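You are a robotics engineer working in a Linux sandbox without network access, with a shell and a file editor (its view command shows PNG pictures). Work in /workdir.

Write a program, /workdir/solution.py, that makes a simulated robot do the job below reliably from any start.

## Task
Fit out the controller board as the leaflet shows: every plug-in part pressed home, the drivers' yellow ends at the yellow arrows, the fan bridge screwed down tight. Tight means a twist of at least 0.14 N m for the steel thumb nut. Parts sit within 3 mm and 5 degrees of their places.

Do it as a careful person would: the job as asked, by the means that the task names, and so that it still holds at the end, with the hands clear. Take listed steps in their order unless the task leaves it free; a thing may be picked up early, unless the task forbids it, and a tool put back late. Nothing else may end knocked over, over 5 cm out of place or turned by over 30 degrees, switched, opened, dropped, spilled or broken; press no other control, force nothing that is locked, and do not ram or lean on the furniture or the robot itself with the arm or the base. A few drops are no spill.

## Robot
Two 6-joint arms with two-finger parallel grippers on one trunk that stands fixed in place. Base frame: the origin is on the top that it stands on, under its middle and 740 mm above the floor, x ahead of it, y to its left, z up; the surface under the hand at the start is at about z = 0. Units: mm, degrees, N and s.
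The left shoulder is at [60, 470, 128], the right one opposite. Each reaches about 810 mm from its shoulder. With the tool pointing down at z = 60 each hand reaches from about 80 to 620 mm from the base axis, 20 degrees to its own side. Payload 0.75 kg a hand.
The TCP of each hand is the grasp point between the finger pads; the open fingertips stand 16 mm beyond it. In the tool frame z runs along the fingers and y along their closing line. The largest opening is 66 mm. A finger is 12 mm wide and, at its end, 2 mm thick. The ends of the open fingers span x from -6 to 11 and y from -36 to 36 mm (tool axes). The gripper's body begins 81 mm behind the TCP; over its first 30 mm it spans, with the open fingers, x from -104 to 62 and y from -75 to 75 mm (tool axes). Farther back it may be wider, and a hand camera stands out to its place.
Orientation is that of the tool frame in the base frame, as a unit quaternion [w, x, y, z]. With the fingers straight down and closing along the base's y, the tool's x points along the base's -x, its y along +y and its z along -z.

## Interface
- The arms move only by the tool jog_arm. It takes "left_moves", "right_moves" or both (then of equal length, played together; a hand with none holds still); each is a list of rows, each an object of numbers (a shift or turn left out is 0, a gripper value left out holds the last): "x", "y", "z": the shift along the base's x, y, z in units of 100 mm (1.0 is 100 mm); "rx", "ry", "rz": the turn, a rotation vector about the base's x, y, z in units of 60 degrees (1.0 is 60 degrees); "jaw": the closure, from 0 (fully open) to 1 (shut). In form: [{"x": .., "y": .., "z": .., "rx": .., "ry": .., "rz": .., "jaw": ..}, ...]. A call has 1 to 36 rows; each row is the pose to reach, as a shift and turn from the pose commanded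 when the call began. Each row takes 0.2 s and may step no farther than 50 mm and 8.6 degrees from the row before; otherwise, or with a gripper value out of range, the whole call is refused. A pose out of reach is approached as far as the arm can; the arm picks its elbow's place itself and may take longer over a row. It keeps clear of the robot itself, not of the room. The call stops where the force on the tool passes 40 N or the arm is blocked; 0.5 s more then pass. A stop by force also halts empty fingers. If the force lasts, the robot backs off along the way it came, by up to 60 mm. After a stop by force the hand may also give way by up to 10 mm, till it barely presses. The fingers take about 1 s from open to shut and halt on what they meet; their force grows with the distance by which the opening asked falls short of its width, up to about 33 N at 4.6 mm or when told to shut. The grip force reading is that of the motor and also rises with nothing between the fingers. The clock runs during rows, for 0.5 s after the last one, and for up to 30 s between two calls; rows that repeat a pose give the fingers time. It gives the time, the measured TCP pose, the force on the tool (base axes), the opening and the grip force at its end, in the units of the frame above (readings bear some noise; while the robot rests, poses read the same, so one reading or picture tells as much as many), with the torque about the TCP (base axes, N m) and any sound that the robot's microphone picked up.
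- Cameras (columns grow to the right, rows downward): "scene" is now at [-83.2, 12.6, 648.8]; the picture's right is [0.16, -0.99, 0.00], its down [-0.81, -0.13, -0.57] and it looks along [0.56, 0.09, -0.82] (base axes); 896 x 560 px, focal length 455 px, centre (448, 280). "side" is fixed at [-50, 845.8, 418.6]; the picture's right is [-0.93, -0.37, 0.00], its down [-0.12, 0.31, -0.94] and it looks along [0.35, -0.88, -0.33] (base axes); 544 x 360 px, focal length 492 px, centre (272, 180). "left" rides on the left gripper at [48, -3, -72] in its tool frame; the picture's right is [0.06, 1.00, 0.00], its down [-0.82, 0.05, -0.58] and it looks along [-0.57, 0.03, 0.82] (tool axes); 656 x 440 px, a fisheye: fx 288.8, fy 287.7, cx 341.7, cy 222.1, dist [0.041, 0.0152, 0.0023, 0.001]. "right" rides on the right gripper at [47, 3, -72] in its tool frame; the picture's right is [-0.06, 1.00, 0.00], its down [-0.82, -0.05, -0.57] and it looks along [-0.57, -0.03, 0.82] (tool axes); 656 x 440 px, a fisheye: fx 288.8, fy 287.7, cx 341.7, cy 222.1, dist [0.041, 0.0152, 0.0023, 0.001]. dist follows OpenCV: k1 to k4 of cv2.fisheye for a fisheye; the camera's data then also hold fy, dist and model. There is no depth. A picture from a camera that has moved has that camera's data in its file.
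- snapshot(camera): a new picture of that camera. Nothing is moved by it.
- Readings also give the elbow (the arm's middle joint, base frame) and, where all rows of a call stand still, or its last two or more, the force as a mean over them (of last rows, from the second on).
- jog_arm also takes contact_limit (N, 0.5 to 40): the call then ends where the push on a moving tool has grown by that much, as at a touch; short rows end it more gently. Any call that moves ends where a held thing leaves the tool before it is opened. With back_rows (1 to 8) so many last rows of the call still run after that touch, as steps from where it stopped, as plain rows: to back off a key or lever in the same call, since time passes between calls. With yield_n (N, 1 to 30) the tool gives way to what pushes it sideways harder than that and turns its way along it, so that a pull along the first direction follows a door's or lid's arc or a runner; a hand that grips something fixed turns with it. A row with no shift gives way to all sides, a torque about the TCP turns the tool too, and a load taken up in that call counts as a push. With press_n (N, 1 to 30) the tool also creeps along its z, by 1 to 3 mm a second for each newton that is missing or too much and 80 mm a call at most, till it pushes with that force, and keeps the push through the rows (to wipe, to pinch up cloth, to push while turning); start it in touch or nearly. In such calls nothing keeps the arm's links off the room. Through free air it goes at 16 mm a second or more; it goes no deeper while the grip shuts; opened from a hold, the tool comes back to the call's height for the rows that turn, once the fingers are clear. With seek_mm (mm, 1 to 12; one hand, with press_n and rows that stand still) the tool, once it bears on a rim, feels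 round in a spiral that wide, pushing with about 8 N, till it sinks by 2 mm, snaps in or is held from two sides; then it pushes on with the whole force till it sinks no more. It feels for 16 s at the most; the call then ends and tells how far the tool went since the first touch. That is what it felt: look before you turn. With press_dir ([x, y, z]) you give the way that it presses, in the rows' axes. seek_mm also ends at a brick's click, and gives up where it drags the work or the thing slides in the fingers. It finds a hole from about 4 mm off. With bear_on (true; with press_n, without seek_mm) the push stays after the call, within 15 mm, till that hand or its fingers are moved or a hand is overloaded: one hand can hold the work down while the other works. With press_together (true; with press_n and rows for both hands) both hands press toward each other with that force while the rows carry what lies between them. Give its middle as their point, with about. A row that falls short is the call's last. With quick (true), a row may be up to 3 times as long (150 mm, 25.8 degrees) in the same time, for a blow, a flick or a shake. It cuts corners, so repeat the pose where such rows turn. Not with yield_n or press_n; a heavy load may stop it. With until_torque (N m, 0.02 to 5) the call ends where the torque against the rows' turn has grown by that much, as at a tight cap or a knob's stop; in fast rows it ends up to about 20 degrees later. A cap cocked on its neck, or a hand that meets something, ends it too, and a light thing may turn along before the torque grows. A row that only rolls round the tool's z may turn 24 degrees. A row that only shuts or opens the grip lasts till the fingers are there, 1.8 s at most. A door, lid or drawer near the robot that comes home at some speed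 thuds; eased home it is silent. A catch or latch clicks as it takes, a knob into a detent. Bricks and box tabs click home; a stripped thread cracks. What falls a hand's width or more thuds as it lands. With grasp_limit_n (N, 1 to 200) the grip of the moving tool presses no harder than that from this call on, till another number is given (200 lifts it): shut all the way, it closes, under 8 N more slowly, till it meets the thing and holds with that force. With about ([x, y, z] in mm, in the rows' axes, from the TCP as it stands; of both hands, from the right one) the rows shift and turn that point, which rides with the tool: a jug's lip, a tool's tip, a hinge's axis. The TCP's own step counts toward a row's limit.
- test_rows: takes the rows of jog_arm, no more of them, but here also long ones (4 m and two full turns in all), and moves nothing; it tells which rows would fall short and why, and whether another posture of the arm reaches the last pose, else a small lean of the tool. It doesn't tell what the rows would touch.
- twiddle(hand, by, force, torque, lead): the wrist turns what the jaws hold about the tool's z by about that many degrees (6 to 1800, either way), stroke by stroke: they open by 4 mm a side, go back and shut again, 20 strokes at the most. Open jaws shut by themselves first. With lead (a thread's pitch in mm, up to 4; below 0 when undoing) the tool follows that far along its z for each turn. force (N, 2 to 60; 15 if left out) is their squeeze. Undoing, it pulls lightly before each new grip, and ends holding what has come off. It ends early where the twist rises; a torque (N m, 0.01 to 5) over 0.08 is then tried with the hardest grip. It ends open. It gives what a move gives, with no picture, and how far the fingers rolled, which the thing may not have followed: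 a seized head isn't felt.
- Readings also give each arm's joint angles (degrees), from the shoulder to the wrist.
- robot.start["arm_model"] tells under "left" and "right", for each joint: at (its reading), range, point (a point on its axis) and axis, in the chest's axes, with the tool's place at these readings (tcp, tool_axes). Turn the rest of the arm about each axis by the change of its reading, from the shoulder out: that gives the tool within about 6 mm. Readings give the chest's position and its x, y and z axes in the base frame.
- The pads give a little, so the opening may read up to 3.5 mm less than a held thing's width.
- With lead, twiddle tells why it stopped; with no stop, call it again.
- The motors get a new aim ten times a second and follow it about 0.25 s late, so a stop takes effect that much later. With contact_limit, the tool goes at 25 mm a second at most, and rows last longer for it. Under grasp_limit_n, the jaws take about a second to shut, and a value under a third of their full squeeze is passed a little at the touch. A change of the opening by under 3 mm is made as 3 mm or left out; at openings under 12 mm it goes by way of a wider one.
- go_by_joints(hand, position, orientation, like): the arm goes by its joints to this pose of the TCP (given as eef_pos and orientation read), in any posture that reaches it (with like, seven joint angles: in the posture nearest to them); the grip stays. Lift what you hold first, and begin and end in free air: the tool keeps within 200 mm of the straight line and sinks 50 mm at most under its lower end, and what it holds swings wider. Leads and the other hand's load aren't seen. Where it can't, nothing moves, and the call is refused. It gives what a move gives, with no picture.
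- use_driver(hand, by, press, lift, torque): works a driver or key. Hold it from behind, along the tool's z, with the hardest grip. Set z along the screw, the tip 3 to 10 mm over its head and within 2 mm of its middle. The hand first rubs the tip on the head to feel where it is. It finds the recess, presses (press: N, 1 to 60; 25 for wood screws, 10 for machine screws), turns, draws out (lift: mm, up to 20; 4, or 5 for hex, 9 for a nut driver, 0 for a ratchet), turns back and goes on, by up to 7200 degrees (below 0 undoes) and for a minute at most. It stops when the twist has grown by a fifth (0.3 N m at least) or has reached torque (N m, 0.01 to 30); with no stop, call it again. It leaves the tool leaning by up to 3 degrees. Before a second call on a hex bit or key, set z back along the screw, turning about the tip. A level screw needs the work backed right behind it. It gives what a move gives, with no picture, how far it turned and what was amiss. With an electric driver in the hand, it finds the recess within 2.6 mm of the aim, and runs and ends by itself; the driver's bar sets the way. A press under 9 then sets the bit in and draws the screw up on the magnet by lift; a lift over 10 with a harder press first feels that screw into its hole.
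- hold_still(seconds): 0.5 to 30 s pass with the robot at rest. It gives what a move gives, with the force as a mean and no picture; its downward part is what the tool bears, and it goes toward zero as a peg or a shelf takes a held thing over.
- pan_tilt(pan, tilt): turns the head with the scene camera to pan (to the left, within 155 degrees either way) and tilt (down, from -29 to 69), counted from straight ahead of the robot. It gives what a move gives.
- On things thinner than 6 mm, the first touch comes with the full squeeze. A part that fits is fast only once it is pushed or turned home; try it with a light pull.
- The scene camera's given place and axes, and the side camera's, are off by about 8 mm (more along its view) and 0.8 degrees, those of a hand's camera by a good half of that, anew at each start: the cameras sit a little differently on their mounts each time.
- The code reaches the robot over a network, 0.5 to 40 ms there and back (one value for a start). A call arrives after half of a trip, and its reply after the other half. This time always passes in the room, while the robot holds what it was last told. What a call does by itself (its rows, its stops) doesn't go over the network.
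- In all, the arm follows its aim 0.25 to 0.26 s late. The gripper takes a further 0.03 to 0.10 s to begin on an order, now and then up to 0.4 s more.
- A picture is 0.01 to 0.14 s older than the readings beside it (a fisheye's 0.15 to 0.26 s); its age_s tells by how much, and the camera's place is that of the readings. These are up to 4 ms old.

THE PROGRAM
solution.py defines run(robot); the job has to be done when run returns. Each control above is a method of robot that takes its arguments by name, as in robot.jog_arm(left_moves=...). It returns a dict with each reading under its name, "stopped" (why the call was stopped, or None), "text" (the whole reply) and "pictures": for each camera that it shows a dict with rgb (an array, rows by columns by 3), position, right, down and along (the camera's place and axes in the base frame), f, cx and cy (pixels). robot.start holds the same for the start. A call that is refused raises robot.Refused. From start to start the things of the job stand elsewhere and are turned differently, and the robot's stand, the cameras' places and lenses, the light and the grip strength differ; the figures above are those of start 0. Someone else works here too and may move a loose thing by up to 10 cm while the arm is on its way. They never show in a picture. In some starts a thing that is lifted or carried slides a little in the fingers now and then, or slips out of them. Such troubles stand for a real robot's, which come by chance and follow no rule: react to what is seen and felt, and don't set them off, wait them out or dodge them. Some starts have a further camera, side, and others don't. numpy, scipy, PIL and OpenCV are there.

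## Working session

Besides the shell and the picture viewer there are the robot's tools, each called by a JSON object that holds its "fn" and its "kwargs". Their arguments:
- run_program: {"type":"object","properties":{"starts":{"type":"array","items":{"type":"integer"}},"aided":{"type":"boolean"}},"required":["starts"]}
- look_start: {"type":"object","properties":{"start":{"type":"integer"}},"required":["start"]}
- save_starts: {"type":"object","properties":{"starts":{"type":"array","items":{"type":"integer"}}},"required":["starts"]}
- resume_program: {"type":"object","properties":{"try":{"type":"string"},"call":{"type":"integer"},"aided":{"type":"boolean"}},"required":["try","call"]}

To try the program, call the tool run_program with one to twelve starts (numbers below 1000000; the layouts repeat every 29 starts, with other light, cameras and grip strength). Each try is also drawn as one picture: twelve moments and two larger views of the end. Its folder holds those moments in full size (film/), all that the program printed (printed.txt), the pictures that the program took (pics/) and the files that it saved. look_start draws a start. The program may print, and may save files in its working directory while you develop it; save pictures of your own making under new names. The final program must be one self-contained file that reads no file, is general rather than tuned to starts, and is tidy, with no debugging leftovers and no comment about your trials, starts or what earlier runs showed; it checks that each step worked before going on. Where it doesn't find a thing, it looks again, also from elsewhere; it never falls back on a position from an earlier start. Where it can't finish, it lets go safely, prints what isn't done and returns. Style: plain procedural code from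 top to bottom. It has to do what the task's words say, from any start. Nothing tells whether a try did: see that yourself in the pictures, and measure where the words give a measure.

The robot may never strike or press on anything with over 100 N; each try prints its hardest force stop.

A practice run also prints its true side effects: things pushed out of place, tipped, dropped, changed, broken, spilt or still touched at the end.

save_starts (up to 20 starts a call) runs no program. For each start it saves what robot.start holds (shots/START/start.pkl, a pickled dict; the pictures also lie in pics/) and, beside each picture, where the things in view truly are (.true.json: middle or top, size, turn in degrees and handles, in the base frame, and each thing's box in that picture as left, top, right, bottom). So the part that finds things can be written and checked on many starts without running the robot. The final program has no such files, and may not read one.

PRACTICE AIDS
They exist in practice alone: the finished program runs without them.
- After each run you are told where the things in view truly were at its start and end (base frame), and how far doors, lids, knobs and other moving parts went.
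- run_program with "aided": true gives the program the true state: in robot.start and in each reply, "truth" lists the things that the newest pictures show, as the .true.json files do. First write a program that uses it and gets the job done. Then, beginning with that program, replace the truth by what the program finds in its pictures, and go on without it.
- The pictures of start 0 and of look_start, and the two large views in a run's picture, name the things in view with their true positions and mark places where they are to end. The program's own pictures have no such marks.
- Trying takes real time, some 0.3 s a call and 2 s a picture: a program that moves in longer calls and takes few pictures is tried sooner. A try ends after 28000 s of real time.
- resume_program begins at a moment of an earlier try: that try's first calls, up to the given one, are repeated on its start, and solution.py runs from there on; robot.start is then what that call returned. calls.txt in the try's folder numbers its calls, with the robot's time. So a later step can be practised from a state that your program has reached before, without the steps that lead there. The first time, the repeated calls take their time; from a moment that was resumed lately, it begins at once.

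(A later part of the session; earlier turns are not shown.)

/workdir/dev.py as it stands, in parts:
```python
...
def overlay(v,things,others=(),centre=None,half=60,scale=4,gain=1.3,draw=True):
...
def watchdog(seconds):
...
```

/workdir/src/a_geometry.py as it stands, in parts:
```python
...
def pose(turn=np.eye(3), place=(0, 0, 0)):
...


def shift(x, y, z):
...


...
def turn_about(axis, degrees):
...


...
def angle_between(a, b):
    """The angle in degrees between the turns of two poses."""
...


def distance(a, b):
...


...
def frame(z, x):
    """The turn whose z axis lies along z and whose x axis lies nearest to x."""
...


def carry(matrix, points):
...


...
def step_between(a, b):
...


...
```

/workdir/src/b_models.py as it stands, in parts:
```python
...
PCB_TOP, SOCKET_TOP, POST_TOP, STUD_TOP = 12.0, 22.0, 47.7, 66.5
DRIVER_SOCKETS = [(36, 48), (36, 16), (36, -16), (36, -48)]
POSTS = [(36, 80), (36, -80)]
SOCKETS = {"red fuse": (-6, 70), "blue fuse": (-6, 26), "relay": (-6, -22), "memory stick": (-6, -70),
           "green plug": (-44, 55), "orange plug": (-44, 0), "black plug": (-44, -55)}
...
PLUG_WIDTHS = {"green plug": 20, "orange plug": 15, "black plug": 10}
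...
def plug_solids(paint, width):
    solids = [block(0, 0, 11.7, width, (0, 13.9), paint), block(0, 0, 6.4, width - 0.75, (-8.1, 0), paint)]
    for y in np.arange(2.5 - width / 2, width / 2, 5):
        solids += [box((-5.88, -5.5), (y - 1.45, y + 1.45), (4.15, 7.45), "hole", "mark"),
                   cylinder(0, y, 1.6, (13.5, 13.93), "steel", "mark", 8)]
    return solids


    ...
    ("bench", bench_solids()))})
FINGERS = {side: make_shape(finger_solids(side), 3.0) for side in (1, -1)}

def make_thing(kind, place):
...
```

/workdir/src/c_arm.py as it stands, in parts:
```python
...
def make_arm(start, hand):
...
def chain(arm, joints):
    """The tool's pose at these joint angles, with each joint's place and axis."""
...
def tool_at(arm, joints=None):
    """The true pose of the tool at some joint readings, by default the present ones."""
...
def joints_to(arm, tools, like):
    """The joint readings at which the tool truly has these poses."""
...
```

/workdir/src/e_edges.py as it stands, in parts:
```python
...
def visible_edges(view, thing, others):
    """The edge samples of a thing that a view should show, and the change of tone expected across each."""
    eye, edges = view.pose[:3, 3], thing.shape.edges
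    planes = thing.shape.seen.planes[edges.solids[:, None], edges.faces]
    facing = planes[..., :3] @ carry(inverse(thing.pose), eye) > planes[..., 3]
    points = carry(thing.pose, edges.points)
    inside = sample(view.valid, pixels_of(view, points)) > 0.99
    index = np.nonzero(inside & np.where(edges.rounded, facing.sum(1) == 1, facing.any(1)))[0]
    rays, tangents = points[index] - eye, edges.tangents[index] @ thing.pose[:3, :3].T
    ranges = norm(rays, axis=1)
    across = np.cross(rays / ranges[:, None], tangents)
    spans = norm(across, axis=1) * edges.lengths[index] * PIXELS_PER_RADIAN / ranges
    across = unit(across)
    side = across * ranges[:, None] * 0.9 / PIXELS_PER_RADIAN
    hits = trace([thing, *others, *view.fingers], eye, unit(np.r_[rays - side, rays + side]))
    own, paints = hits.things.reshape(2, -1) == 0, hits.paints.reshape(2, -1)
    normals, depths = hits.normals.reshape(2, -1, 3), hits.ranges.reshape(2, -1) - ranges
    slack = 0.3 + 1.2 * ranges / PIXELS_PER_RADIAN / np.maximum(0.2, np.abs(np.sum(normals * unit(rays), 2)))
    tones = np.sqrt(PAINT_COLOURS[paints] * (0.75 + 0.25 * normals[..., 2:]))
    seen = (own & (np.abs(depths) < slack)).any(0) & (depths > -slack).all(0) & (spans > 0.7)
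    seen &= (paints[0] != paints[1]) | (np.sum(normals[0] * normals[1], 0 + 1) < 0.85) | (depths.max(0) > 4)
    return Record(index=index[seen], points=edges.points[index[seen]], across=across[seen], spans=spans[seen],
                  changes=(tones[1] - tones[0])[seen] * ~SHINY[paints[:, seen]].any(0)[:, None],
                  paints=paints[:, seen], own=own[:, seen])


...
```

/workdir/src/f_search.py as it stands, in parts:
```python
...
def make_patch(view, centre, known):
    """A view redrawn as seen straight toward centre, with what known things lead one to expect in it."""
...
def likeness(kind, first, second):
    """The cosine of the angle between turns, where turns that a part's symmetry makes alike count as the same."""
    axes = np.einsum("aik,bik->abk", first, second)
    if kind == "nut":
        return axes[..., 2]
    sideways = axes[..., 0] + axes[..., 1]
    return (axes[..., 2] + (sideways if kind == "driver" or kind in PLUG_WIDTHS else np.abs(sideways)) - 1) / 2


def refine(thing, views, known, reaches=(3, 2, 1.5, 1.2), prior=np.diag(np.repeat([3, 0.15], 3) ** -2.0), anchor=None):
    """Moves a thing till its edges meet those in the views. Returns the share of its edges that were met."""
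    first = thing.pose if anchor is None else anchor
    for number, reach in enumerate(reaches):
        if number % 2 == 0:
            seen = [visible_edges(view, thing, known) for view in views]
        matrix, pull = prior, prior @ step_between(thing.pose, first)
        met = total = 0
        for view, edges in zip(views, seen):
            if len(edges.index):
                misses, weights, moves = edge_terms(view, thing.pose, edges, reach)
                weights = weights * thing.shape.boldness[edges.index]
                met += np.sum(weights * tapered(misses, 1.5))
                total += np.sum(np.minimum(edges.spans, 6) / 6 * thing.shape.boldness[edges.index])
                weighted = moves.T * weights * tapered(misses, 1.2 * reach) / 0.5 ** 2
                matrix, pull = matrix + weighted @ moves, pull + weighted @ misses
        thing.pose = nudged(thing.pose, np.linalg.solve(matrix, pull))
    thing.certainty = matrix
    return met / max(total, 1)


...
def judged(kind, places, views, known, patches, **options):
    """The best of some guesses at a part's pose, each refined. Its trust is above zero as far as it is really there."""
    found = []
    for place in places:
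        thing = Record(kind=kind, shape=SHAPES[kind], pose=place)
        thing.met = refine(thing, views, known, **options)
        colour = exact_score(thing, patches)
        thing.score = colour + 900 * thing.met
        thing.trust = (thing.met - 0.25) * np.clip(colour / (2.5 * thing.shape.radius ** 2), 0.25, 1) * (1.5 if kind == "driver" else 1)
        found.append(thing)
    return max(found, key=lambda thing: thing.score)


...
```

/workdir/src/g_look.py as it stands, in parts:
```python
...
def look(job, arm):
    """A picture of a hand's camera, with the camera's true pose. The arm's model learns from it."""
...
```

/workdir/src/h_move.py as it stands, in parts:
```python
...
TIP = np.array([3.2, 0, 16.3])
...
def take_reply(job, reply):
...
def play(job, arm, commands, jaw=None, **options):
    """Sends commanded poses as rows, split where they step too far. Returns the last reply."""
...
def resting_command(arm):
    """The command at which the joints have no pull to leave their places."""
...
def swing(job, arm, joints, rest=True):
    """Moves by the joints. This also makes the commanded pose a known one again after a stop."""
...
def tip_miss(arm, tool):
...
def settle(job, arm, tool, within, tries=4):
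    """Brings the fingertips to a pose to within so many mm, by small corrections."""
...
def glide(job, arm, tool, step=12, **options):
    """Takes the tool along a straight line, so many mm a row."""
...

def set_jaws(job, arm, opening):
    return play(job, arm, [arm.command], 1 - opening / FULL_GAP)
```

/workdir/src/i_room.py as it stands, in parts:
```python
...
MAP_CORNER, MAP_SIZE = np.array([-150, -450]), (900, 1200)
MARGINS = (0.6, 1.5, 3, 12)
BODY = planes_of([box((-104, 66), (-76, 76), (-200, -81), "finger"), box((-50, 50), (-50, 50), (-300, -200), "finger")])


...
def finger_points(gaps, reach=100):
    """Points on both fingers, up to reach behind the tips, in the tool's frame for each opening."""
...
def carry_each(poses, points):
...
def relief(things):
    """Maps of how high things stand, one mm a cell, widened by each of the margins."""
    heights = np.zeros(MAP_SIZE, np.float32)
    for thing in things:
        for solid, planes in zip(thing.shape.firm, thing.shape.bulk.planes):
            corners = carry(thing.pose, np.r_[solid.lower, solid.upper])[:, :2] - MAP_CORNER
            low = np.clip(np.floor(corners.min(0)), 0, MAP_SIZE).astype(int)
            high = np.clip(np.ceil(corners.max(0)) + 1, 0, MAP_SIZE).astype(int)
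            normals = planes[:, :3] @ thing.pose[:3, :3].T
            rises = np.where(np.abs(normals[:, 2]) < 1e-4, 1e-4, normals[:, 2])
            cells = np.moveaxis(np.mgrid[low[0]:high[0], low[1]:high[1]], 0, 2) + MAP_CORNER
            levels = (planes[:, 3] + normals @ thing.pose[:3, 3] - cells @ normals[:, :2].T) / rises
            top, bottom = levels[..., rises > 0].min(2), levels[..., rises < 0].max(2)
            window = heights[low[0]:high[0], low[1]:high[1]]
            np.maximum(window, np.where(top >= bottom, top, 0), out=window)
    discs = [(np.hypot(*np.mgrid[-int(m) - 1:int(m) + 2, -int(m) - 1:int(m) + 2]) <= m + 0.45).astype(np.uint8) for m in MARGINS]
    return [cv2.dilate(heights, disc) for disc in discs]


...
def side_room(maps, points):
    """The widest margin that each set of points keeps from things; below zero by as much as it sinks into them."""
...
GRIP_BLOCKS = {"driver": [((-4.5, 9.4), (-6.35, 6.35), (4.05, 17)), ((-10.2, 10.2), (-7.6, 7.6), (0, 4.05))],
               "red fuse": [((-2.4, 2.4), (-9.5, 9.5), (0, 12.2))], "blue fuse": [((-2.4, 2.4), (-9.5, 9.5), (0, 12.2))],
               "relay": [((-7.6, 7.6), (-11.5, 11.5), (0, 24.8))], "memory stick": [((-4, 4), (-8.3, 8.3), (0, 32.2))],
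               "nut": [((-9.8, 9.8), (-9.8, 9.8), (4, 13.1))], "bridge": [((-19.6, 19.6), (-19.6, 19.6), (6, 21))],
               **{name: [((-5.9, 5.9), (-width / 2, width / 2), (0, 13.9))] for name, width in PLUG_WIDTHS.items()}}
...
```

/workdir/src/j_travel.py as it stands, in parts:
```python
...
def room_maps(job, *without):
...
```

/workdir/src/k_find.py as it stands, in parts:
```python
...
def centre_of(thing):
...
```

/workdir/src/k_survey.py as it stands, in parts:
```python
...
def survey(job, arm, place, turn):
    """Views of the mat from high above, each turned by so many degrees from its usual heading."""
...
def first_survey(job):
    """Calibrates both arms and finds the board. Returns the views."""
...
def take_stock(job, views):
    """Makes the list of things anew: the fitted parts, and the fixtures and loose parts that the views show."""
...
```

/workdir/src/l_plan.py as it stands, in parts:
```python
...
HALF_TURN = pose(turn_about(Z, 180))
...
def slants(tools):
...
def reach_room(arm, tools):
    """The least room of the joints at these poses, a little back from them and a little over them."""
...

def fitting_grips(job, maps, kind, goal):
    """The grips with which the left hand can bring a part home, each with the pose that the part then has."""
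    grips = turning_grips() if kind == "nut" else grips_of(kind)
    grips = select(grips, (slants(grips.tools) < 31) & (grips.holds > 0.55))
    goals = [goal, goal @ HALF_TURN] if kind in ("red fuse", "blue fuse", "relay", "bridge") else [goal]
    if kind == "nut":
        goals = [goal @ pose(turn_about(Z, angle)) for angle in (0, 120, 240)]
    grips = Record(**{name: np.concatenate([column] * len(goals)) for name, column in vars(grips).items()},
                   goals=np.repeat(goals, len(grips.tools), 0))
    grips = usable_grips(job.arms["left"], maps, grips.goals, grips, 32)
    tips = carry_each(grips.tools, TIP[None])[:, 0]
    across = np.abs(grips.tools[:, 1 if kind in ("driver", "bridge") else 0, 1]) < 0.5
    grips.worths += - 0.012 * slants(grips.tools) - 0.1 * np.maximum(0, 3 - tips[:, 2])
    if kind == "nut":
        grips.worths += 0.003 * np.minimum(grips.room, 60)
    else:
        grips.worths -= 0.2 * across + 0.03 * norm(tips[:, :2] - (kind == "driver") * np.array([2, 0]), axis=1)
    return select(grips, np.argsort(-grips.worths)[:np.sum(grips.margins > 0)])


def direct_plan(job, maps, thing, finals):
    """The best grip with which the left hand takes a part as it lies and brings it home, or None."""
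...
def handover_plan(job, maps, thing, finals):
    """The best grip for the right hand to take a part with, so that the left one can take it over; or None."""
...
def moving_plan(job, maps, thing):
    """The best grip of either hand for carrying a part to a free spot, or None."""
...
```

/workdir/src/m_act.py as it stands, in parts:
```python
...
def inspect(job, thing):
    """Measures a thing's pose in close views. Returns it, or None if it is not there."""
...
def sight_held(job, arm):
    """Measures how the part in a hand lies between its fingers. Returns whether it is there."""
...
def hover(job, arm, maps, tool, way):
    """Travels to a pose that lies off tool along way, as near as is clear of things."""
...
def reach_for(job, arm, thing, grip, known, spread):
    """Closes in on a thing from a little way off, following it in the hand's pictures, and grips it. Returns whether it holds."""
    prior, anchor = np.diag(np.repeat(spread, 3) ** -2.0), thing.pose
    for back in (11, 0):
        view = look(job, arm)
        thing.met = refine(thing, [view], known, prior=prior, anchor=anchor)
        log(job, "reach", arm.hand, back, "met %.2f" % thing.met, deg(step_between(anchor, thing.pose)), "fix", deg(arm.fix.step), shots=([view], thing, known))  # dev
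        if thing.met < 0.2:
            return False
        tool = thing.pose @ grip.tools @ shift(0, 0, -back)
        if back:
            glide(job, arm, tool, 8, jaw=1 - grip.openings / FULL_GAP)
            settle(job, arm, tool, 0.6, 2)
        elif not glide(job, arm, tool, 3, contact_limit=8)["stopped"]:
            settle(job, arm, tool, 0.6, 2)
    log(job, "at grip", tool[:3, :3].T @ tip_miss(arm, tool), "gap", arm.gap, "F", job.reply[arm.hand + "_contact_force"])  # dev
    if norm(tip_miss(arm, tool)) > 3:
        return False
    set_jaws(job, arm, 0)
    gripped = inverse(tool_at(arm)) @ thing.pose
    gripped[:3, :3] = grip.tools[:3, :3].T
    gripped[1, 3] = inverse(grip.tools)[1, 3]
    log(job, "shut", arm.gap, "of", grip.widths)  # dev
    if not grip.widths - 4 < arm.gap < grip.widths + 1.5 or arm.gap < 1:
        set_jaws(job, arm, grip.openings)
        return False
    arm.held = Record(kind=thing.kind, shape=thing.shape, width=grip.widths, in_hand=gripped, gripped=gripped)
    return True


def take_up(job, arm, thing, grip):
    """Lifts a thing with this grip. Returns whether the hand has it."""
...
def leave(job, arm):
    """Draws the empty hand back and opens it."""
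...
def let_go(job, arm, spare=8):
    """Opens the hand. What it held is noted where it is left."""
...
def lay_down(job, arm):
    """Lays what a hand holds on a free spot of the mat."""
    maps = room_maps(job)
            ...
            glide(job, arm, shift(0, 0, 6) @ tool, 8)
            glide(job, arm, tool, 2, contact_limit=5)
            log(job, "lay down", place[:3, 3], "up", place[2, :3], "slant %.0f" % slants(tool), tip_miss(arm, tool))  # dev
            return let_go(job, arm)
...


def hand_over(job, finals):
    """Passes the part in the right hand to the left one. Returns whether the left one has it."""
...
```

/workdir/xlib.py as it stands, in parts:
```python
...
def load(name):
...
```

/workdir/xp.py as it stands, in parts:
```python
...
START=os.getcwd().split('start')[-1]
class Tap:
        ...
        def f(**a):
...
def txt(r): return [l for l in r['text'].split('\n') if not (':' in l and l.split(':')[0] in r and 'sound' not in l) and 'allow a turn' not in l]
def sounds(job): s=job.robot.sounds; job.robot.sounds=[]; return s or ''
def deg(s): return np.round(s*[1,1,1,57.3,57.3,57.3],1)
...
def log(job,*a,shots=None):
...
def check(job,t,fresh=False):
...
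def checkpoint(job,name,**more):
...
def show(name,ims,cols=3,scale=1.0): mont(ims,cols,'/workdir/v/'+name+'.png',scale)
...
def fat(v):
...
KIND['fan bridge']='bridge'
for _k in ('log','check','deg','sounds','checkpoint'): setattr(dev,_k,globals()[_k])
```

View /workdir/v/a.png

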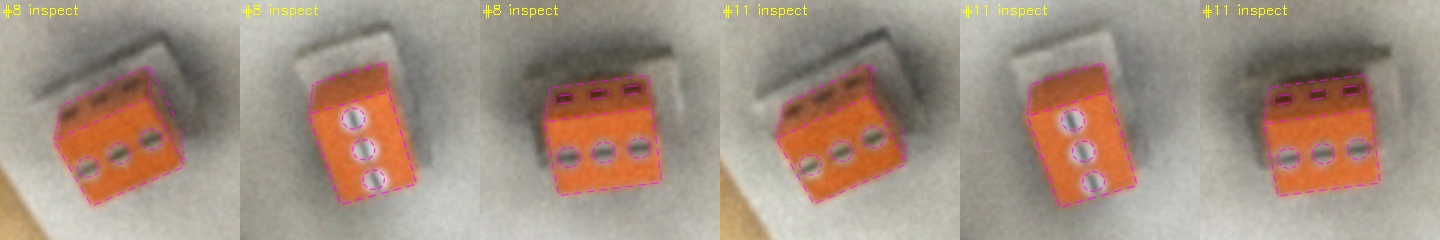

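View /workdir/v/b.png

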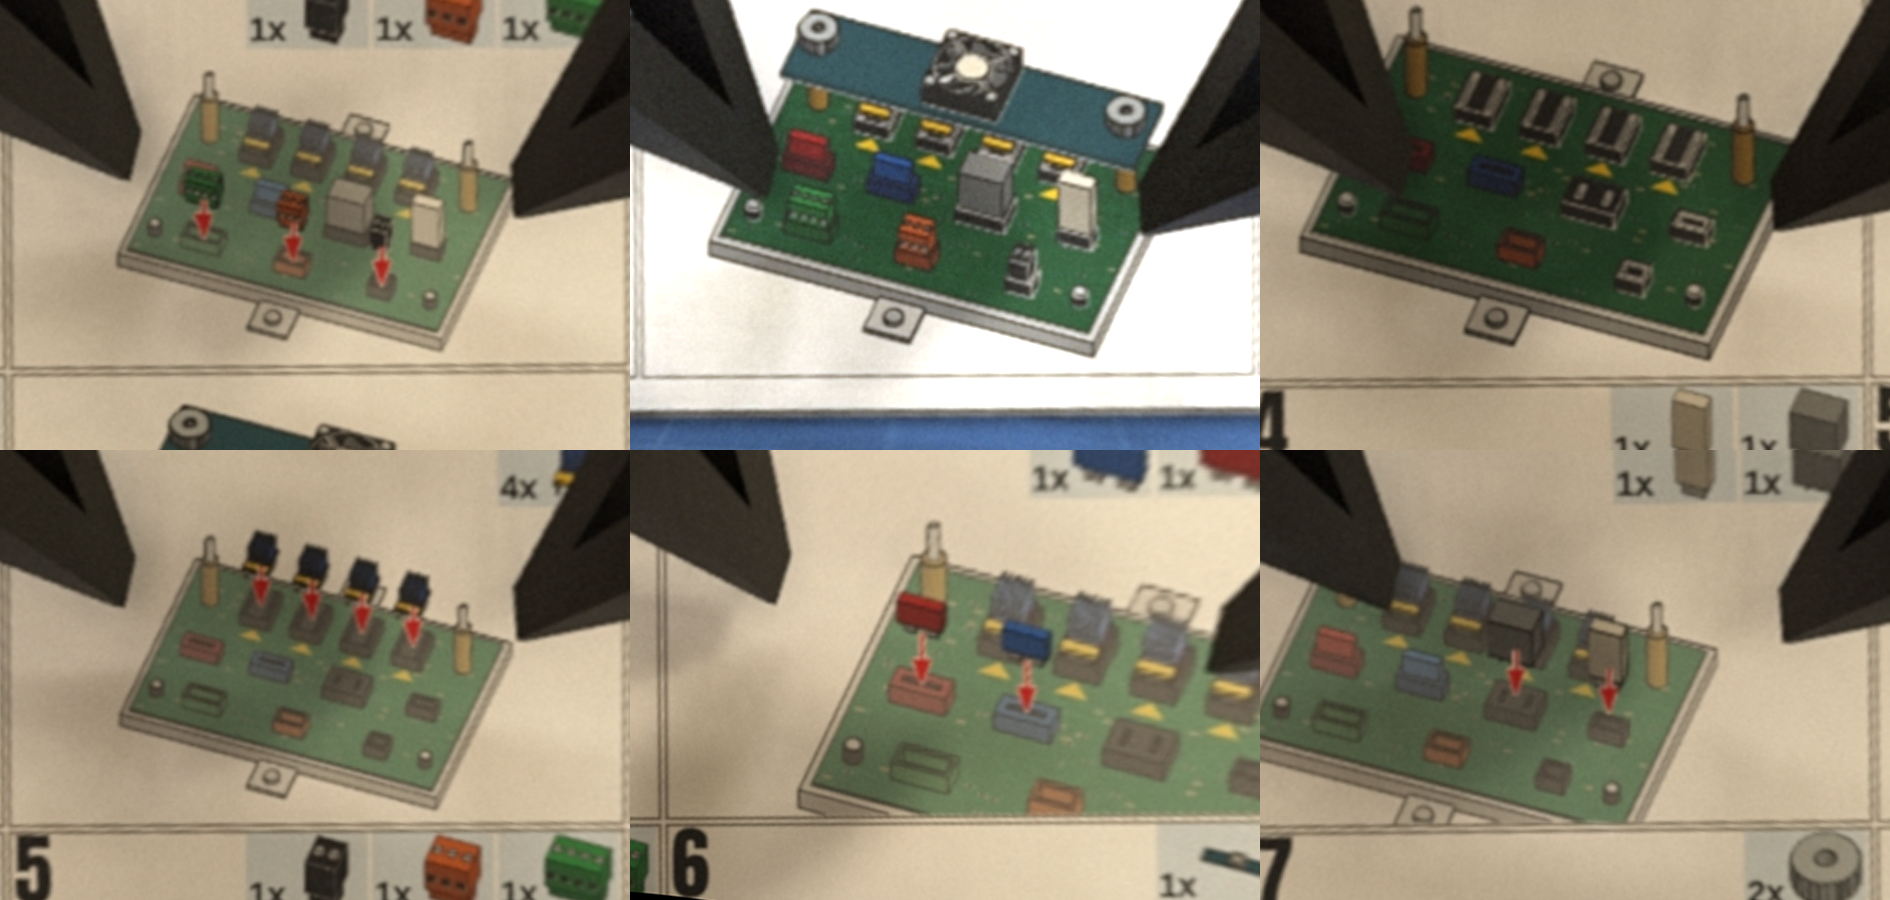

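```bash
cd /workdir; cat > lg.sh <<'E'
#!/bin/bash
# short log: lg.sh run [grep -v pattern]
cut -c1-400 runs/$1/log.txt | grep -v "^CHECK" | sed -e 's/stopped in row \([0-9]*\) ([a-z]* hand)/row \1/' -e 's/the force on the tool changed by as much as was asked; the commanded pose now lies on the row.s line, as far along as the tool got/CONTACT/' -e 's/it sank and bears again, or is held from two sides; the commanded pose is now the measured one/SANK/' -e 's/np.float64(\([-0-9.]*\))/\1/g' -e 's/  */ /g' | grep -v "${2:-zzzz}" | cut -c1-${3:-170}
E
chmod +x lg.sh; ./lg.sh 019_start3 " reach \|stock" | sed -n 18,75p
```

```text
152/102/47 relaxed [-0.37 0.11 0.94] F [1.3, -1.8, 3.3] 
152/103/48 held left met 0.46 gap 11.5 moved [ 0.4 0. -1.5 -0.2 0.1 -0. ] fix [ 0.2 -0.2 0. -0. 0. -0. ] #7
152/103/48 seen [-0.61 0.22 1.54] 
156/107/48 left true [321.0, 186.0, 28.0] yaw -90.0 tilt 3, off [-0.4 -0.2 -0.6] tilt 0 
156/107/48 done True 
156/107/48 === task black plug 
167/118/49 inspect black plug trust 0.45 met 0.70 ok #8
167/118/60 plan right worth 1.51 hold 0.52 margin 3.0 slant 16 width 11.8 
184/122/60 no way to hover right 
194/131/61 inspect black plug trust 0.44 met 0.69 ok #9
194/131/72 plan left aside worth 1.30 hold 1.00 margin 3.0 slant 1 width 11.8 
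221/143/73 at grip [ 0. 0.56 -0.19] gap 21.4 F [0.6, -0.6, 0.3] 
222/144/73 shut 10.9 of 11.8 
224/146/73 held left met 0.61 gap 10.9 moved [-0.3 -0. 1.7 -0.5 -1. -0.5] fix [ 0. 0.1 -0.2 -0. 0. -0. ] #12
230/150/74 lay down [313.1 4. 5. ] up [0. 1. 0.] slant 1 [-0.43 -0.17 1.17] 
247/165/76 inspect black plug trust 0.38 met 0.63 ok #13
247/165/87 plan right worth 1.57 hold 0.52 margin 3.0 slant 15 width 11.8 
272/173/88 stop right row 5: CONTACT [0.4, 0.9, 1.0] 
273/174/88 at grip [-0.41 -0.09 -1.78] gap 21.1 F [-2.5, -4.1, -1.2] 
274/175/88 shut 10.9 of 11.8 
275/177/88 held right met 0.44 gap 10.9 moved [-0.4 0. -1.3 -0. -3.4 0. ] fix [-0.7 -4.1 -1.1 -1.8 0.5 -0.6] #16
279/180/89 held right met 0.81 gap 10.9 moved [ 0.4 -0. -1.8 -0.1 3.8 -0. ] fix [-0.1 -0.5 -0.1 -0.2 0.1 -0.1] #17
279/181/90 held right met 0.80 gap 10.9 moved [ 0.5 -0. -1.9 -0. 3.9 -0. ] fix [-0.1 -0.5 -0.1 -0.2 0.1 -0.1] #18
286/185/90 stop right row 6: CONTACT [-0.7, -2.5, -0.1] 
287/186/90 lay down [313.1 4. 5. ] up [ 0. -1. 0.] slant 11 [ 0.42 -0.31 1.89] 
303/199/91 inspect black plug trust 0.41 met 0.66 ok #19
303/199/104 plan left aside worth 1.30 hold 1.00 margin 3.0 slant 1 width 11.8 
331/210/105 at grip [0.31 0.02 0.4 ] gap 20.6 F [0.6, -1.4, -0.1] 
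332/211/105 shut 10.9 of 11.8 
334/213/105 held left met 0.61 gap 10.9 moved [-0.3 -0. 1.9 0.4 0. 0.2] fix [-0.2 0. 0. -0. -0.1 0. ] #22
339/217/105 lay down [313.1 4. 5. ] up [0. 1. 0.] slant 0 [ 0.42 -0.35 0.92] 
356/232/107 inspect black plug trust 0.42 met 0.67 ok #23
356/232/119 plan left aside worth 1.30 hold 1.00 margin 3.0 slant 1 width 11.8 
385/244/121 at grip [-0.33 0.11 0.31] gap 20.6 F [-1.8, 4.1, -0.4] 
386/245/121 shut 10.9 of 11.8 
388/247/121 held left met 0.64 gap 10.9 moved [-0.4 -0. 2. 0.3 0. 0.1] fix [-0. -0.1 0. -0. 0. -0. ] #26
394/251/121 lay down [313.1 4. 5. ] up [0. 1. 0.] slant 0 [ 0.63 -0.4 0.57] 
411/266/123 inspect black plug trust 0.42 met 0.67 ok #27
411/266/135 plan right worth 1.57 hold 0.52 margin 3.0 slant 16 width 11.8 
442/278/136 at grip [ 0.61 -0.06 0.68] gap 21.1 F [1.9, 4.9, 4.7] 
443/279/136 shut 10.9 of 11.8 
444/281/136 held right met 0.49 gap 10.9 moved [ -1.6 -0. 0.9 -0.2 -11.5 0.2] fix [-0.9 -3.7 -0.4 -1.6 0.4 -0.5] #30
449/284/137 held right met 0.64 gap 10.9 moved [-1.8 -0.1 2.2 -0.1 -7.2 -0.7] fix [ 1.4 -2.1 2.4 0.4 -1. -1. ] #31
451/287/138 held right met 0.73 gap 10.9 moved [-0. -0. -0. -0.3 2.6 0.3] fix [ 2.2 -3. 0.9 -0.4 -0.2 -0.6] #32
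451/287/138 meeting [251.06 -14.12 98.81] q [-82. -66. 102. 73. 35. 86.] slants 51.0 51.0 worth 0.98 hold 0.71 
462/296/138 at grip [ 0.21 0.09 -0.43] gap 17.9 F [-0.7, 0.6, 0.3] 
463/297/138 shut 10.9 of 11.8 
472/302/138 done False 
472/302/138 === task blue fuse 
475/305/139 held left met 0.56 gap 10.9 moved [ 0.4 -0.1 -0. -0.8 1.2 0.7] fix [-0. 0.2 -0.1 -0.1 0.1 -0. ] #35
478/307/139 lined 11.1 [-0.07 -0.02 -0.2 ] 0.2 deg 
478/308/139 held left met 0.47 gap 10.9 moved [ 0.2 -0.2 0. -0.8 1.1 0.5] fix [-0.1 -0. -0.1 -0.1 0. 0. ] #36
484/312/139 lined 10.1 [ 1.03 -0.84 0.91] 0.4 deg 
486/313/139 stop left row 6: CONTACT [-0.5, 1.5, 0.6] 
486/314/139 down [-0.88 1.07 7.42] F [-1.0, 2.2, 0.4] 
504/315/139 stop left None [-1.0, 6.6, 11.9] 
504/316/139 seek [ 4.93 -2.73 5.21] None 
507/317/139 push 10 [ 5.02 -2.86 5.11] F [-2.9, 4.6, 23.9] gap 10.9 
```

```bash
cd /workdir; cat > t30.py <<'E'
from xp import *
ims=[]
for run,k in (('019_start2',8),('019_start8',1)):
    V,t,K=pickle.load(open('runs/%s/shots/%03d.pkl'%(run,k),'rb')); V=[fat(v) for v in V]; K=[make_thing(a,b) for a,b in K]
    H=[t for t in K if t.kind=='plug holder'][0]; s=make_thing('memory stick',H.pose@shift(*STICK_POCKET)); c=centre_of(s)
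    P=[make_patch(v,c,K) for v in V]; f=judged('memory stick',[s.pose],V,K,P); print(f.met,f.score,f.trust,deg(step_between(s.pose,f.pose)),H.pose[:3,3],[t.kind for t in K])
    ims+=[overlay(v,[s,H],K,c,60,3) for v in V]
show('a',ims,3)
E
timeout 100 python t30.py
```

```text
0.19887539373751278 807.2338870786052 -0.02314611056261282 [ 1.1 -0.4 -0.2 -1.  -2.  -1.3] [221.64 -25.66  -0.16] ['board', 'leaflet', 'bench', 'tray', 'plug holder', 'driver holder', 'bridge', 'rest', 'red fuse', 'green plug', 'relay', 'orange plug', 'driver', 'driver', 'driver', 'nut', 'nut', 'blue fuse', 'black plug', 'driver']
0.2131431548687724 830.6542177998639 -0.016967529420572308 [ 0.1 -0.  -0.  -0.  -0.4  1.3] [290.85  -5.06  -0.13] ['board', 'leaflet', 'bench', 'tray', 'driver holder', 'plug holder', 'bridge', 'rest', 'red fuse', 'driver', 'orange plug', 'green plug', 'driver', 'driver', 'driver', 'relay', 'blue fuse', 'nut', 'nut', 'black plug']
```

View /workdir/v/a.png

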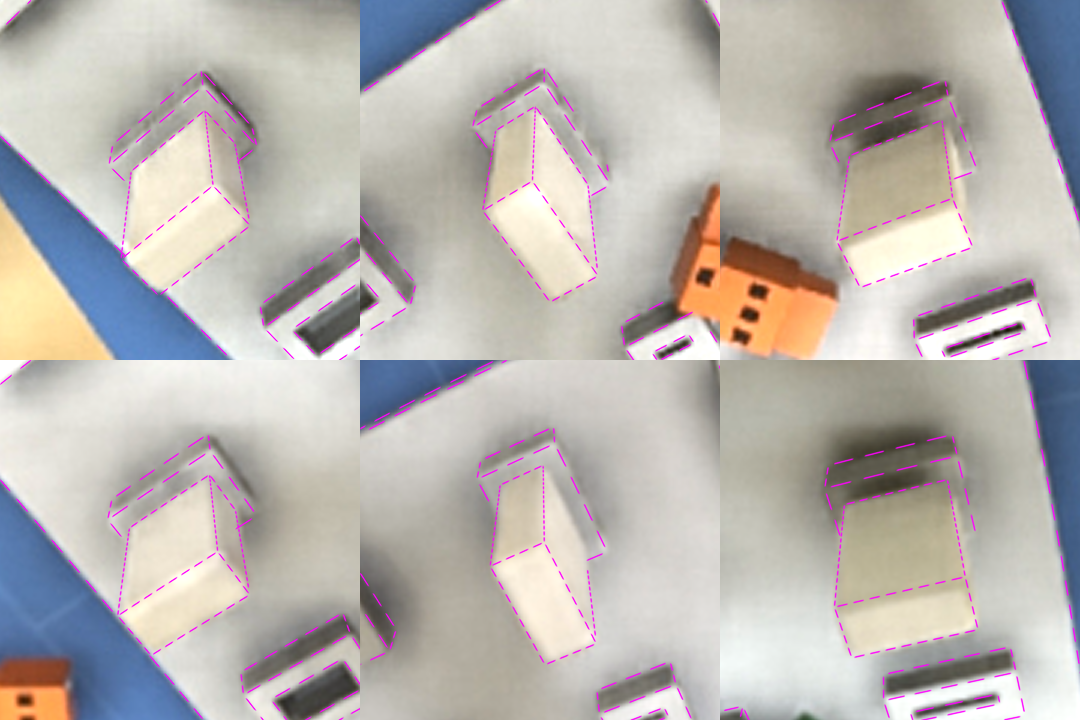

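```bash
cd /workdir; python - <<'E'
def sub(p,*pairs):
    s=open(p).read()
    for a,b in pairs:
        assert s.count(a)==1,(p,a,s.count(a)); s=s.replace(a,b)
    open(p,'w').write(s)
open('edit.py','w').write('''def sub(p,*pairs):
    p='/workdir/src/'+p+'.py'; s=open(p).read()
    for a,b in pairs:
        assert s.count(a)==1,(p,a,s.count(a)); s=s.replace(a,b)
    open(p,'w').write(s)
''')
sub('src/b_models.py',("""        solids += [box((-5.88, -5.5), (y - 1.45, y + 1.45), (4.15, 7.45), "hole", "mark"),
""","""        solids += [box((-5.88, 5.88), (y - 1.45, y + 1.45), (4.15, 7.45), "hole", "mark"),
"""),("""FINGERS = {""","""FAINTNESS = {"memory stick": 2.0}
FINGERS = {"""))
sub('src/f_search.py',("""if kind == "driver" or kind in PLUG_WIDTHS else""","""if kind == "driver" else"""),
("    return met / max(total, 1)\n","    return FAINTNESS.get(thing.kind, 1) * met / max(total, 1)\n"),
("thing.score = colour + 900 * thing.met","thing.score = colour / FAINTNESS.get(kind, 1) ** 2 + 900 * thing.met"),
("""sideways = axes""","""sideways = axes"""))
sub('src/e_edges.py',("normals[1], 0 + 1)","normals[1], 1)"))
sub('src/i_room.py',("""    return [cv2.dilate(heights, disc) for disc in discs]""","""    maps = [cv2.dilate(heights, disc) for disc in discs]
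    return [*maps[:-1], np.maximum(maps[-1], STRAY_HEIGHT)]"""),
("MARGINS = (0.6, 1.5, 3, 12)\n","MARGINS = (0.6, 1.5, 3, 12)\nSTRAY_HEIGHT = 22\n"),
('''widened by each of the margins."""''','''widened by each of the margins. The widest allows for stray parts."""'''))
sub('src/l_plan.py',("def fitting_grips(job, maps, kind, goal):","def fitting_grips(job, maps, kind, goals):"),
("""    goals = [goal, goal @ HALF_TURN] if kind in ("red fuse", "blue fuse", "relay", "bridge") else [goal]
    if kind == "nut":
        goals = [goal @ pose(turn_about(Z, angle)) for angle in (0, 120, 240)]
""","""    goals = goals[::4] if kind == "nut" else goals
"""))
sub('src/h_move.py',("""def set_jaws(""",'''def creep(job, arm, tool, limit):
    """Goes slowly to a pose, or till a touch. The joints' friction can pass for one, so it goes on while it gains ground."""
    for _ in range(4):
        left = norm(tip_miss(arm, tool))
        if not glide(job, arm, tool, 3, contact_limit=limit)["stopped"]:
            return True
        if norm(tip_miss(arm, tool)) > left - 1:
            break
    return False


def set_jaws('''))
sub('src/m_act.py',("""elif not glide(job, arm, tool, 3, contact_limit=8)["stopped"]:""","""elif creep(job, arm, tool, 10):"""),
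("""            glide(job, arm, tool, 2, contact_limit=5)
""","""            glide(job, arm, tool, 2)
"""))
E
cat > src/n_fit.py <<'E'


# ---------------------------------------------------------------- putting parts home

JOINT_STIFFNESS = np.array([65, 400, 340, 15, 55, 15])
SEAT_HEIGHT = POST_TOP + 6


def push(job, arm, tool, force, rows=8):
    """Takes the tool to a pose, aiming each joint on by what it takes to press straight down with this force there."""
    first, goal = arm.joints, joints_to(arm, tool, arm.joints)
    at, points, axes = chain(arm, goal)
    torques = np.cross(axes, carry(at, TIP) - points) @ (-force * Z) / 1000
    sides = np.sign(torques) * (np.abs(torques) > 0.2)
    aim = goal + arm.leads[:, 0] + sides * arm.leads[:, 1] + np.degrees(torques / JOINT_STIFFNESS)
    start = first + arm.leads[:, 0]
    return play(job, arm, [chain(arm, start + (aim - start) * min(1, k / rows))[0] for k in range(1, rows + 4)])


def ease_off(job, arm):
    play(job, arm, [resting_command(arm)])


def handiest(job, tools, gap):
    """The index of the tool pose that the left hand has most room for, among things and in its joints."""
    arm = job.arms["left"]
    return np.argmax(np.minimum(reach_room(arm, tools), 40) + 3 * side_room(room_maps(job), carry_each(tools, finger_points(gap))))


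def line_up(job, arm, goal, heights):
    """Brings the held part down to each height over its goal in turn, checking it in the hand's picture."""
    for height in heights:
        if not sight_held(job, arm):
            return False
        tool = shift(0, 0, height) @ goal @ inverse(arm.held.in_hand)
        if distance(tool, tool_at(arm)) > 3:
            glide(job, arm, tool, 8)
        settle(job, arm, tool, 0.35 if height == heights[-1] else 1, 4)
        log(job, "lined", height, tip_miss(arm, tool), "%.1f deg" % angle_between(tool_at(arm), tool))  # dev
    return True


def part_miss(arm, goal):
    return (tool_at(arm) @ arm.held.in_hand)[:3, 3] - goal[:3, 3]


def lower(job, arm, goal, height):
    """Lowers the held part toward a height over its goal; the arm gives way if it lands sooner. Returns the height reached."""
    glide(job, arm, shift(0, 0, height) @ goal @ inverse(arm.held.in_hand), 1.2)
    log(job, "lowered to", height, part_miss(arm, goal), "F", job.reply["left_contact_force"], sounds(job))  # dev
    return part_miss(arm, goal)[2]


def feel_for_hole(job, arm, width):
    reply = play(job, arm, [arm.command] * 10, press_n=10, seek_mm=width, press_dir=[0, 0, -1])
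    log(job, "seek", txt(reply)[-2:])  # dev


def plug_in(job, arm, goal):
    """Sets the held part into its socket. Returns whether it is in."""
    pins = -arm.held.shape.corners[:, 2].min()
    for _ in range(2):
        if not line_up(job, arm, goal, (pins + 4, pins + 1.5)):
            return False
        checkpoint(job, "lined " + arm.held.kind, goal=goal)  # dev
        if lower(job, arm, goal, pins - 4) > pins - 2:
            feel_for_hole(job, arm, 3)
            log(job, "sought", part_miss(arm, goal))  # dev
        if part_miss(arm, goal)[2] < pins - 1.5 and norm(part_miss(arm, goal)[:2]) < 2.5:
            for force in (10, 20):
                push(job, arm, shift(0, 0, -part_miss(arm, goal)[2]) @ tool_at(arm), force)
                log(job, "push", force, part_miss(arm, goal), "F", job.reply["left_contact_force"], "gap", arm.gap, sounds(job))  # dev
            ease_off(job, arm)
            if part_miss(arm, goal)[2] < pins - 2.5:
                return True
        glide(job, arm, shift(0, 0, pins + 5) @ goal @ inverse(arm.held.in_hand), 3)
    return False


def set_on_studs(job, arm, goal):
    """Lowers the held bridge over its studs. Returns whether it lies on the posts."""
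    studs = STUD_TOP - POST_TOP
    for _ in range(3):
        if not line_up(job, arm, goal, (studs + 5, studs + 2, studs + 1.5)):
            return False
        checkpoint(job, "lined bridge", goal=goal)  # dev
        if lower(job, arm, goal, studs - 3) > studs - 1.5:
            feel_for_hole(job, arm, 2)
            log(job, "sought", part_miss(arm, goal))  # dev
        sight_held(job, arm)
        if part_miss(arm, goal)[2] < studs - 1.5 and lower(job, arm, goal, studs - 8) < studs - 6 and lower(job, arm, goal, -1) < 2:
            return True
        glide(job, arm, shift(0, 0, studs + 5) @ goal @ inverse(arm.held.in_hand), 3)
    return False


def screw_down(job, arm, goal):
    """Sets the held nut on its stud and turns it tight."""
    stud = STUD_TOP - SEAT_HEIGHT
    if not line_up(job, arm, goal, (stud + 4, stud + 1.5)):
        return False
    checkpoint(job, "lined nut", goal=goal)  # dev
    lower(job, arm, goal, stud - 3)
    for _ in range(8):
        reply = take_reply(job, job.robot.twiddle(hand="left", by=720, force=15, lead=0.8, torque=0.2))
        log(job, "twiddle", part_miss(arm, goal), "gap", arm.gap, txt(reply), check(job, make_thing("nut", goal), True))  # dev
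        if reply["stopped"]:
            break
    swing(job, arm, arm.joints, rest=False)
    return True


def put_in_place(job, goals):
    """Brings the part in the left hand to its place and leaves it there. Returns whether it did."""
    arm = job.arms["left"]
    goal = goals[handiest(job, np.array(goals) @ inverse(arm.held.in_hand), arm.held.width + 4)]
    fit = {"bridge": set_on_studs, "nut": screw_down}.get(arm.held.kind, plug_in)
    if not hover(job, arm, room_maps(job), shift(0, 0, 12) @ goal @ inverse(arm.held.in_hand), Z) or not fit(job, arm, goal):
        return False
    thing = let_go(job, arm, 5)
    thing.pose = goal
    log(job, "left", check(job, thing, True))  # dev
    return True


def press_home(job, thing, goal):
    """Presses on the top of a part that stands in its socket, with the fingertips shut."""
    arm = job.arms["left"]
    top = carry(thing.pose, (0, 0, GRIP_BLOCKS[thing.kind][0][2][1]))
    turns = [turn_about(Z, angle) @ frame(-Z, tool_at(arm)[:3, 0]) for angle in (0, 45, -45, 90, -90, 135, -135, 180)]
    tools = np.array([pose(turn, top - turn @ TIP) for turn in turns])
    tool = tools[handiest(job, shift(0, 0, 4) @ tools, 0)]
    set_jaws(job, arm, 0)
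    if hover(job, arm, room_maps(job), tool, Z):
        look(job, arm)
        glide(job, arm, shift(0, 0, 5) @ tool, 8)
        settle(job, arm, shift(0, 0, 5) @ tool, 0.6, 2)
        tool = shift(0, 0, goal[2, 3] - thing.pose[2, 3]) @ tool
        for force in (5, 30):
            push(job, arm, tool, force)
            log(job, "press", force, tip_miss(arm, tool), "F", job.reply["left_contact_force"], sounds(job))  # dev
        ease_off(job, arm)
        log(job, "eased", tip_miss(arm, tool), "F", job.reply["left_contact_force"])  # dev
    leave(job, arm)


def misfit(thing, goals):
    """How far a thing is from the nearest of its goals: sideways and upward in mm, and in degrees."""
    goal = min(goals, key=lambda goal: angle_between(goal, thing.pose))
    offset = carry(thing.pose, (0, 0, 3)) - carry(goal, (0, 0, 3))
    tilt = np.degrees(np.arccos(min(1, thing.pose[:3, 2] @ goal[:3, 2])))
    return norm(offset[:2]), offset[2], tilt if thing.kind == "nut" else angle_between(goal, thing.pose)
E
cat > src/o_run.py <<'E'


# ---------------------------------------------------------------- the job

def task_list(board):
    """The leaflet's steps in order: each part's kind and the poses that it may end in."""
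    tasks = [("driver", [board @ shift(x, y, SOCKET_TOP)]) for x, y in DRIVER_SOCKETS]
    for kind in ("blue fuse", "red fuse", "relay", "memory stick", "green plug", "orange plug", "black plug"):
        goal = board @ shift(*SOCKETS[kind], SOCKET_TOP)
        tasks.append((kind, [goal] if kind == "memory stick" else [goal, goal @ HALF_TURN]))
    bridge = board @ shift(POSTS[0][0], 0, POST_TOP)
    tasks.append(("bridge", [bridge, bridge @ HALF_TURN]))
    return tasks + [("nut", [board @ pose(turn_about(Z, turn), (x, y, SEAT_HEIGHT)) for turn in range(0, 360, 30)]) for x, y in POSTS]


def loose(job, kind):
    things = [thing for thing in job.things if thing.kind == kind and not any(thing is other for other in job.fitted)]
    return sorted(things, key=lambda thing: -thing.pose[2, 2] - getattr(thing, "trust", 1))


def fetch(job, kind, goals):
    """One step toward having a part of this kind in the left hand, held so that it can be put home."""
    left, right = job.arms["left"], job.arms["right"]
    if right.held:
        if not hand_over(job, fitting_grips(job, room_maps(job), kind, goals)):
            log(job, "handover failed")  # dev
            lay_down(job, right) if sight_held(job, right) else leave(job, right)
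        return
    things = loose(job, kind)
    if not things:
        job.surveys += 1
        take_stock(job, [view for arm in job.arms.values() for view in survey(job, arm, job.board.pose, 25 * job.surveys % 90 - 40)])
        return
    thing = inspect(job, things[0])
    if thing is None:
        return
    maps = room_maps(job, thing)
    finals = fitting_grips(job, maps, kind, goals)
    plan = direct_plan(job, maps, thing, finals)
    if (plan is None or plan.worth < 2) and kind != "bridge":
        plan = max(filter(None, [plan, handover_plan(job, maps, thing, finals)]), key=lambda plan: plan.worth, default=None)
    if plan is None or plan.worth < 1.1:
        plan = moving_plan(job, maps, thing) or plan
    if plan is None:
        log(job, "no plan")  # dev
        return
    log(job, "plan", plan.arm.hand, "aside" * plan.aside, "worth %.2f hold %.2f margin %.1f slant %.0f width %.1f" % (plan.worth, plan.pick.holds, plan.pick.margins, slants(plan.pick.at), plan.pick.widths), "up", thing.pose[2, :3])  # dev
    if take_up(job, plan.arm, thing, plan.pick):
        if not sight_held(job, plan.arm):
            leave(job, plan.arm)
        elif plan.aside:
            lay_down(job, plan.arm)


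def is_home(job, thing, goals):
    """Presses a part home if it is of that kind, and looks whether it is."""
    if thing.kind not in ("bridge", "nut"):
        press_home(job, thing, goals[0])
    thing = inspect(job, thing)
    if thing is None:
        return False
    aside, up, turn = misfit(thing, goals)
    log(job, "SEAT", thing.kind, "aside %.1f up %.1f turn %.1f" % (aside, up, turn), check(job, thing, True))  # dev
    if aside < 2 and up < 1.3 and turn < 4.5:
        job.fitted.append(thing)
        return True
    return False


def do_task(job, kind, goals):
    left, presses = job.arms["left"], 0
    for _ in range(12):
        placed = [thing for thing in loose(job, kind) if np.all(np.less(misfit(thing, goals), (3, 8, 15)))]
        if left.held:
            presses = 0
            if not put_in_place(job, goals):
                lay_down(job, left) if sight_held(job, left) else leave(job, left)
        elif placed and presses < 2:
            presses += 1
            if is_home(job, placed[0], goals):
                return True
        else:
            fetch(job, kind, goals)
    for arm in job.arms.values():
        if arm.held:
            lay_down(job, arm)
    return False


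def begin(robot):
    job = Record(robot=robot, arms={hand: make_arm(robot.start, hand) for hand in ("left", "right")}, reply=robot.start,
                 grid=None, board=None, things=[], fitted=[], surveys=0)
    views = first_survey(job)
    job.tasks = task_list(job.board.pose)
    take_stock(job, views)
    return job
E
sed -i "s/for _k in ('log','check','deg','sounds','checkpoint')/for _k in ('log','check','deg','sounds','checkpoint','txt')/" xp.py
timeout 100 python t30.py
cat > solution.py <<'E'
import sys; sys.path.insert(0,'/workdir')
from xp import *
def run(robot):
    watchdog(1500)
    job=begin(Tap(robot))
    for i in {'11':(11,12,5),'2':(11,13,7),'8':(7,4,8),'3':(10,4,6)}[START]:
        checkpoint(job,'task %d'%i)
        log(job,'=== task',job.tasks[i][0]); log(job,'done',do_task(job,*job.tasks[i]))
E
```

```text
0.39775078747502557 515.0372169062339 0.06689256529530238 [ 1.1 -0.4 -0.2 -1.  -2.  -1.3] [221.64 -25.66  -0.16] ['board', 'leaflet', 'bench', 'tray', 'plug holder', 'driver holder', 'bridge', 'rest', 'red fuse', 'green plug', 'relay', 'orange plug', 'driver', 'driver', 'driver', 'nut', 'nut', 'blue fuse', 'black plug', 'driver']
0.4262863097375448 543.3640233682825 0.08115570218411383 [ 0.1 -0.  -0.  -0.  -0.4  1.3] [290.85  -5.06  -0.13] ['board', 'leaflet', 'bench', 'tray', 'driver holder', 'plug holder', 'bridge', 'rest', 'red fuse', 'driver', 'orange plug', 'green plug', 'driver', 'driver', 'driver', 'relay', 'blue fuse', 'nut', 'nut', 'black plug']
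```

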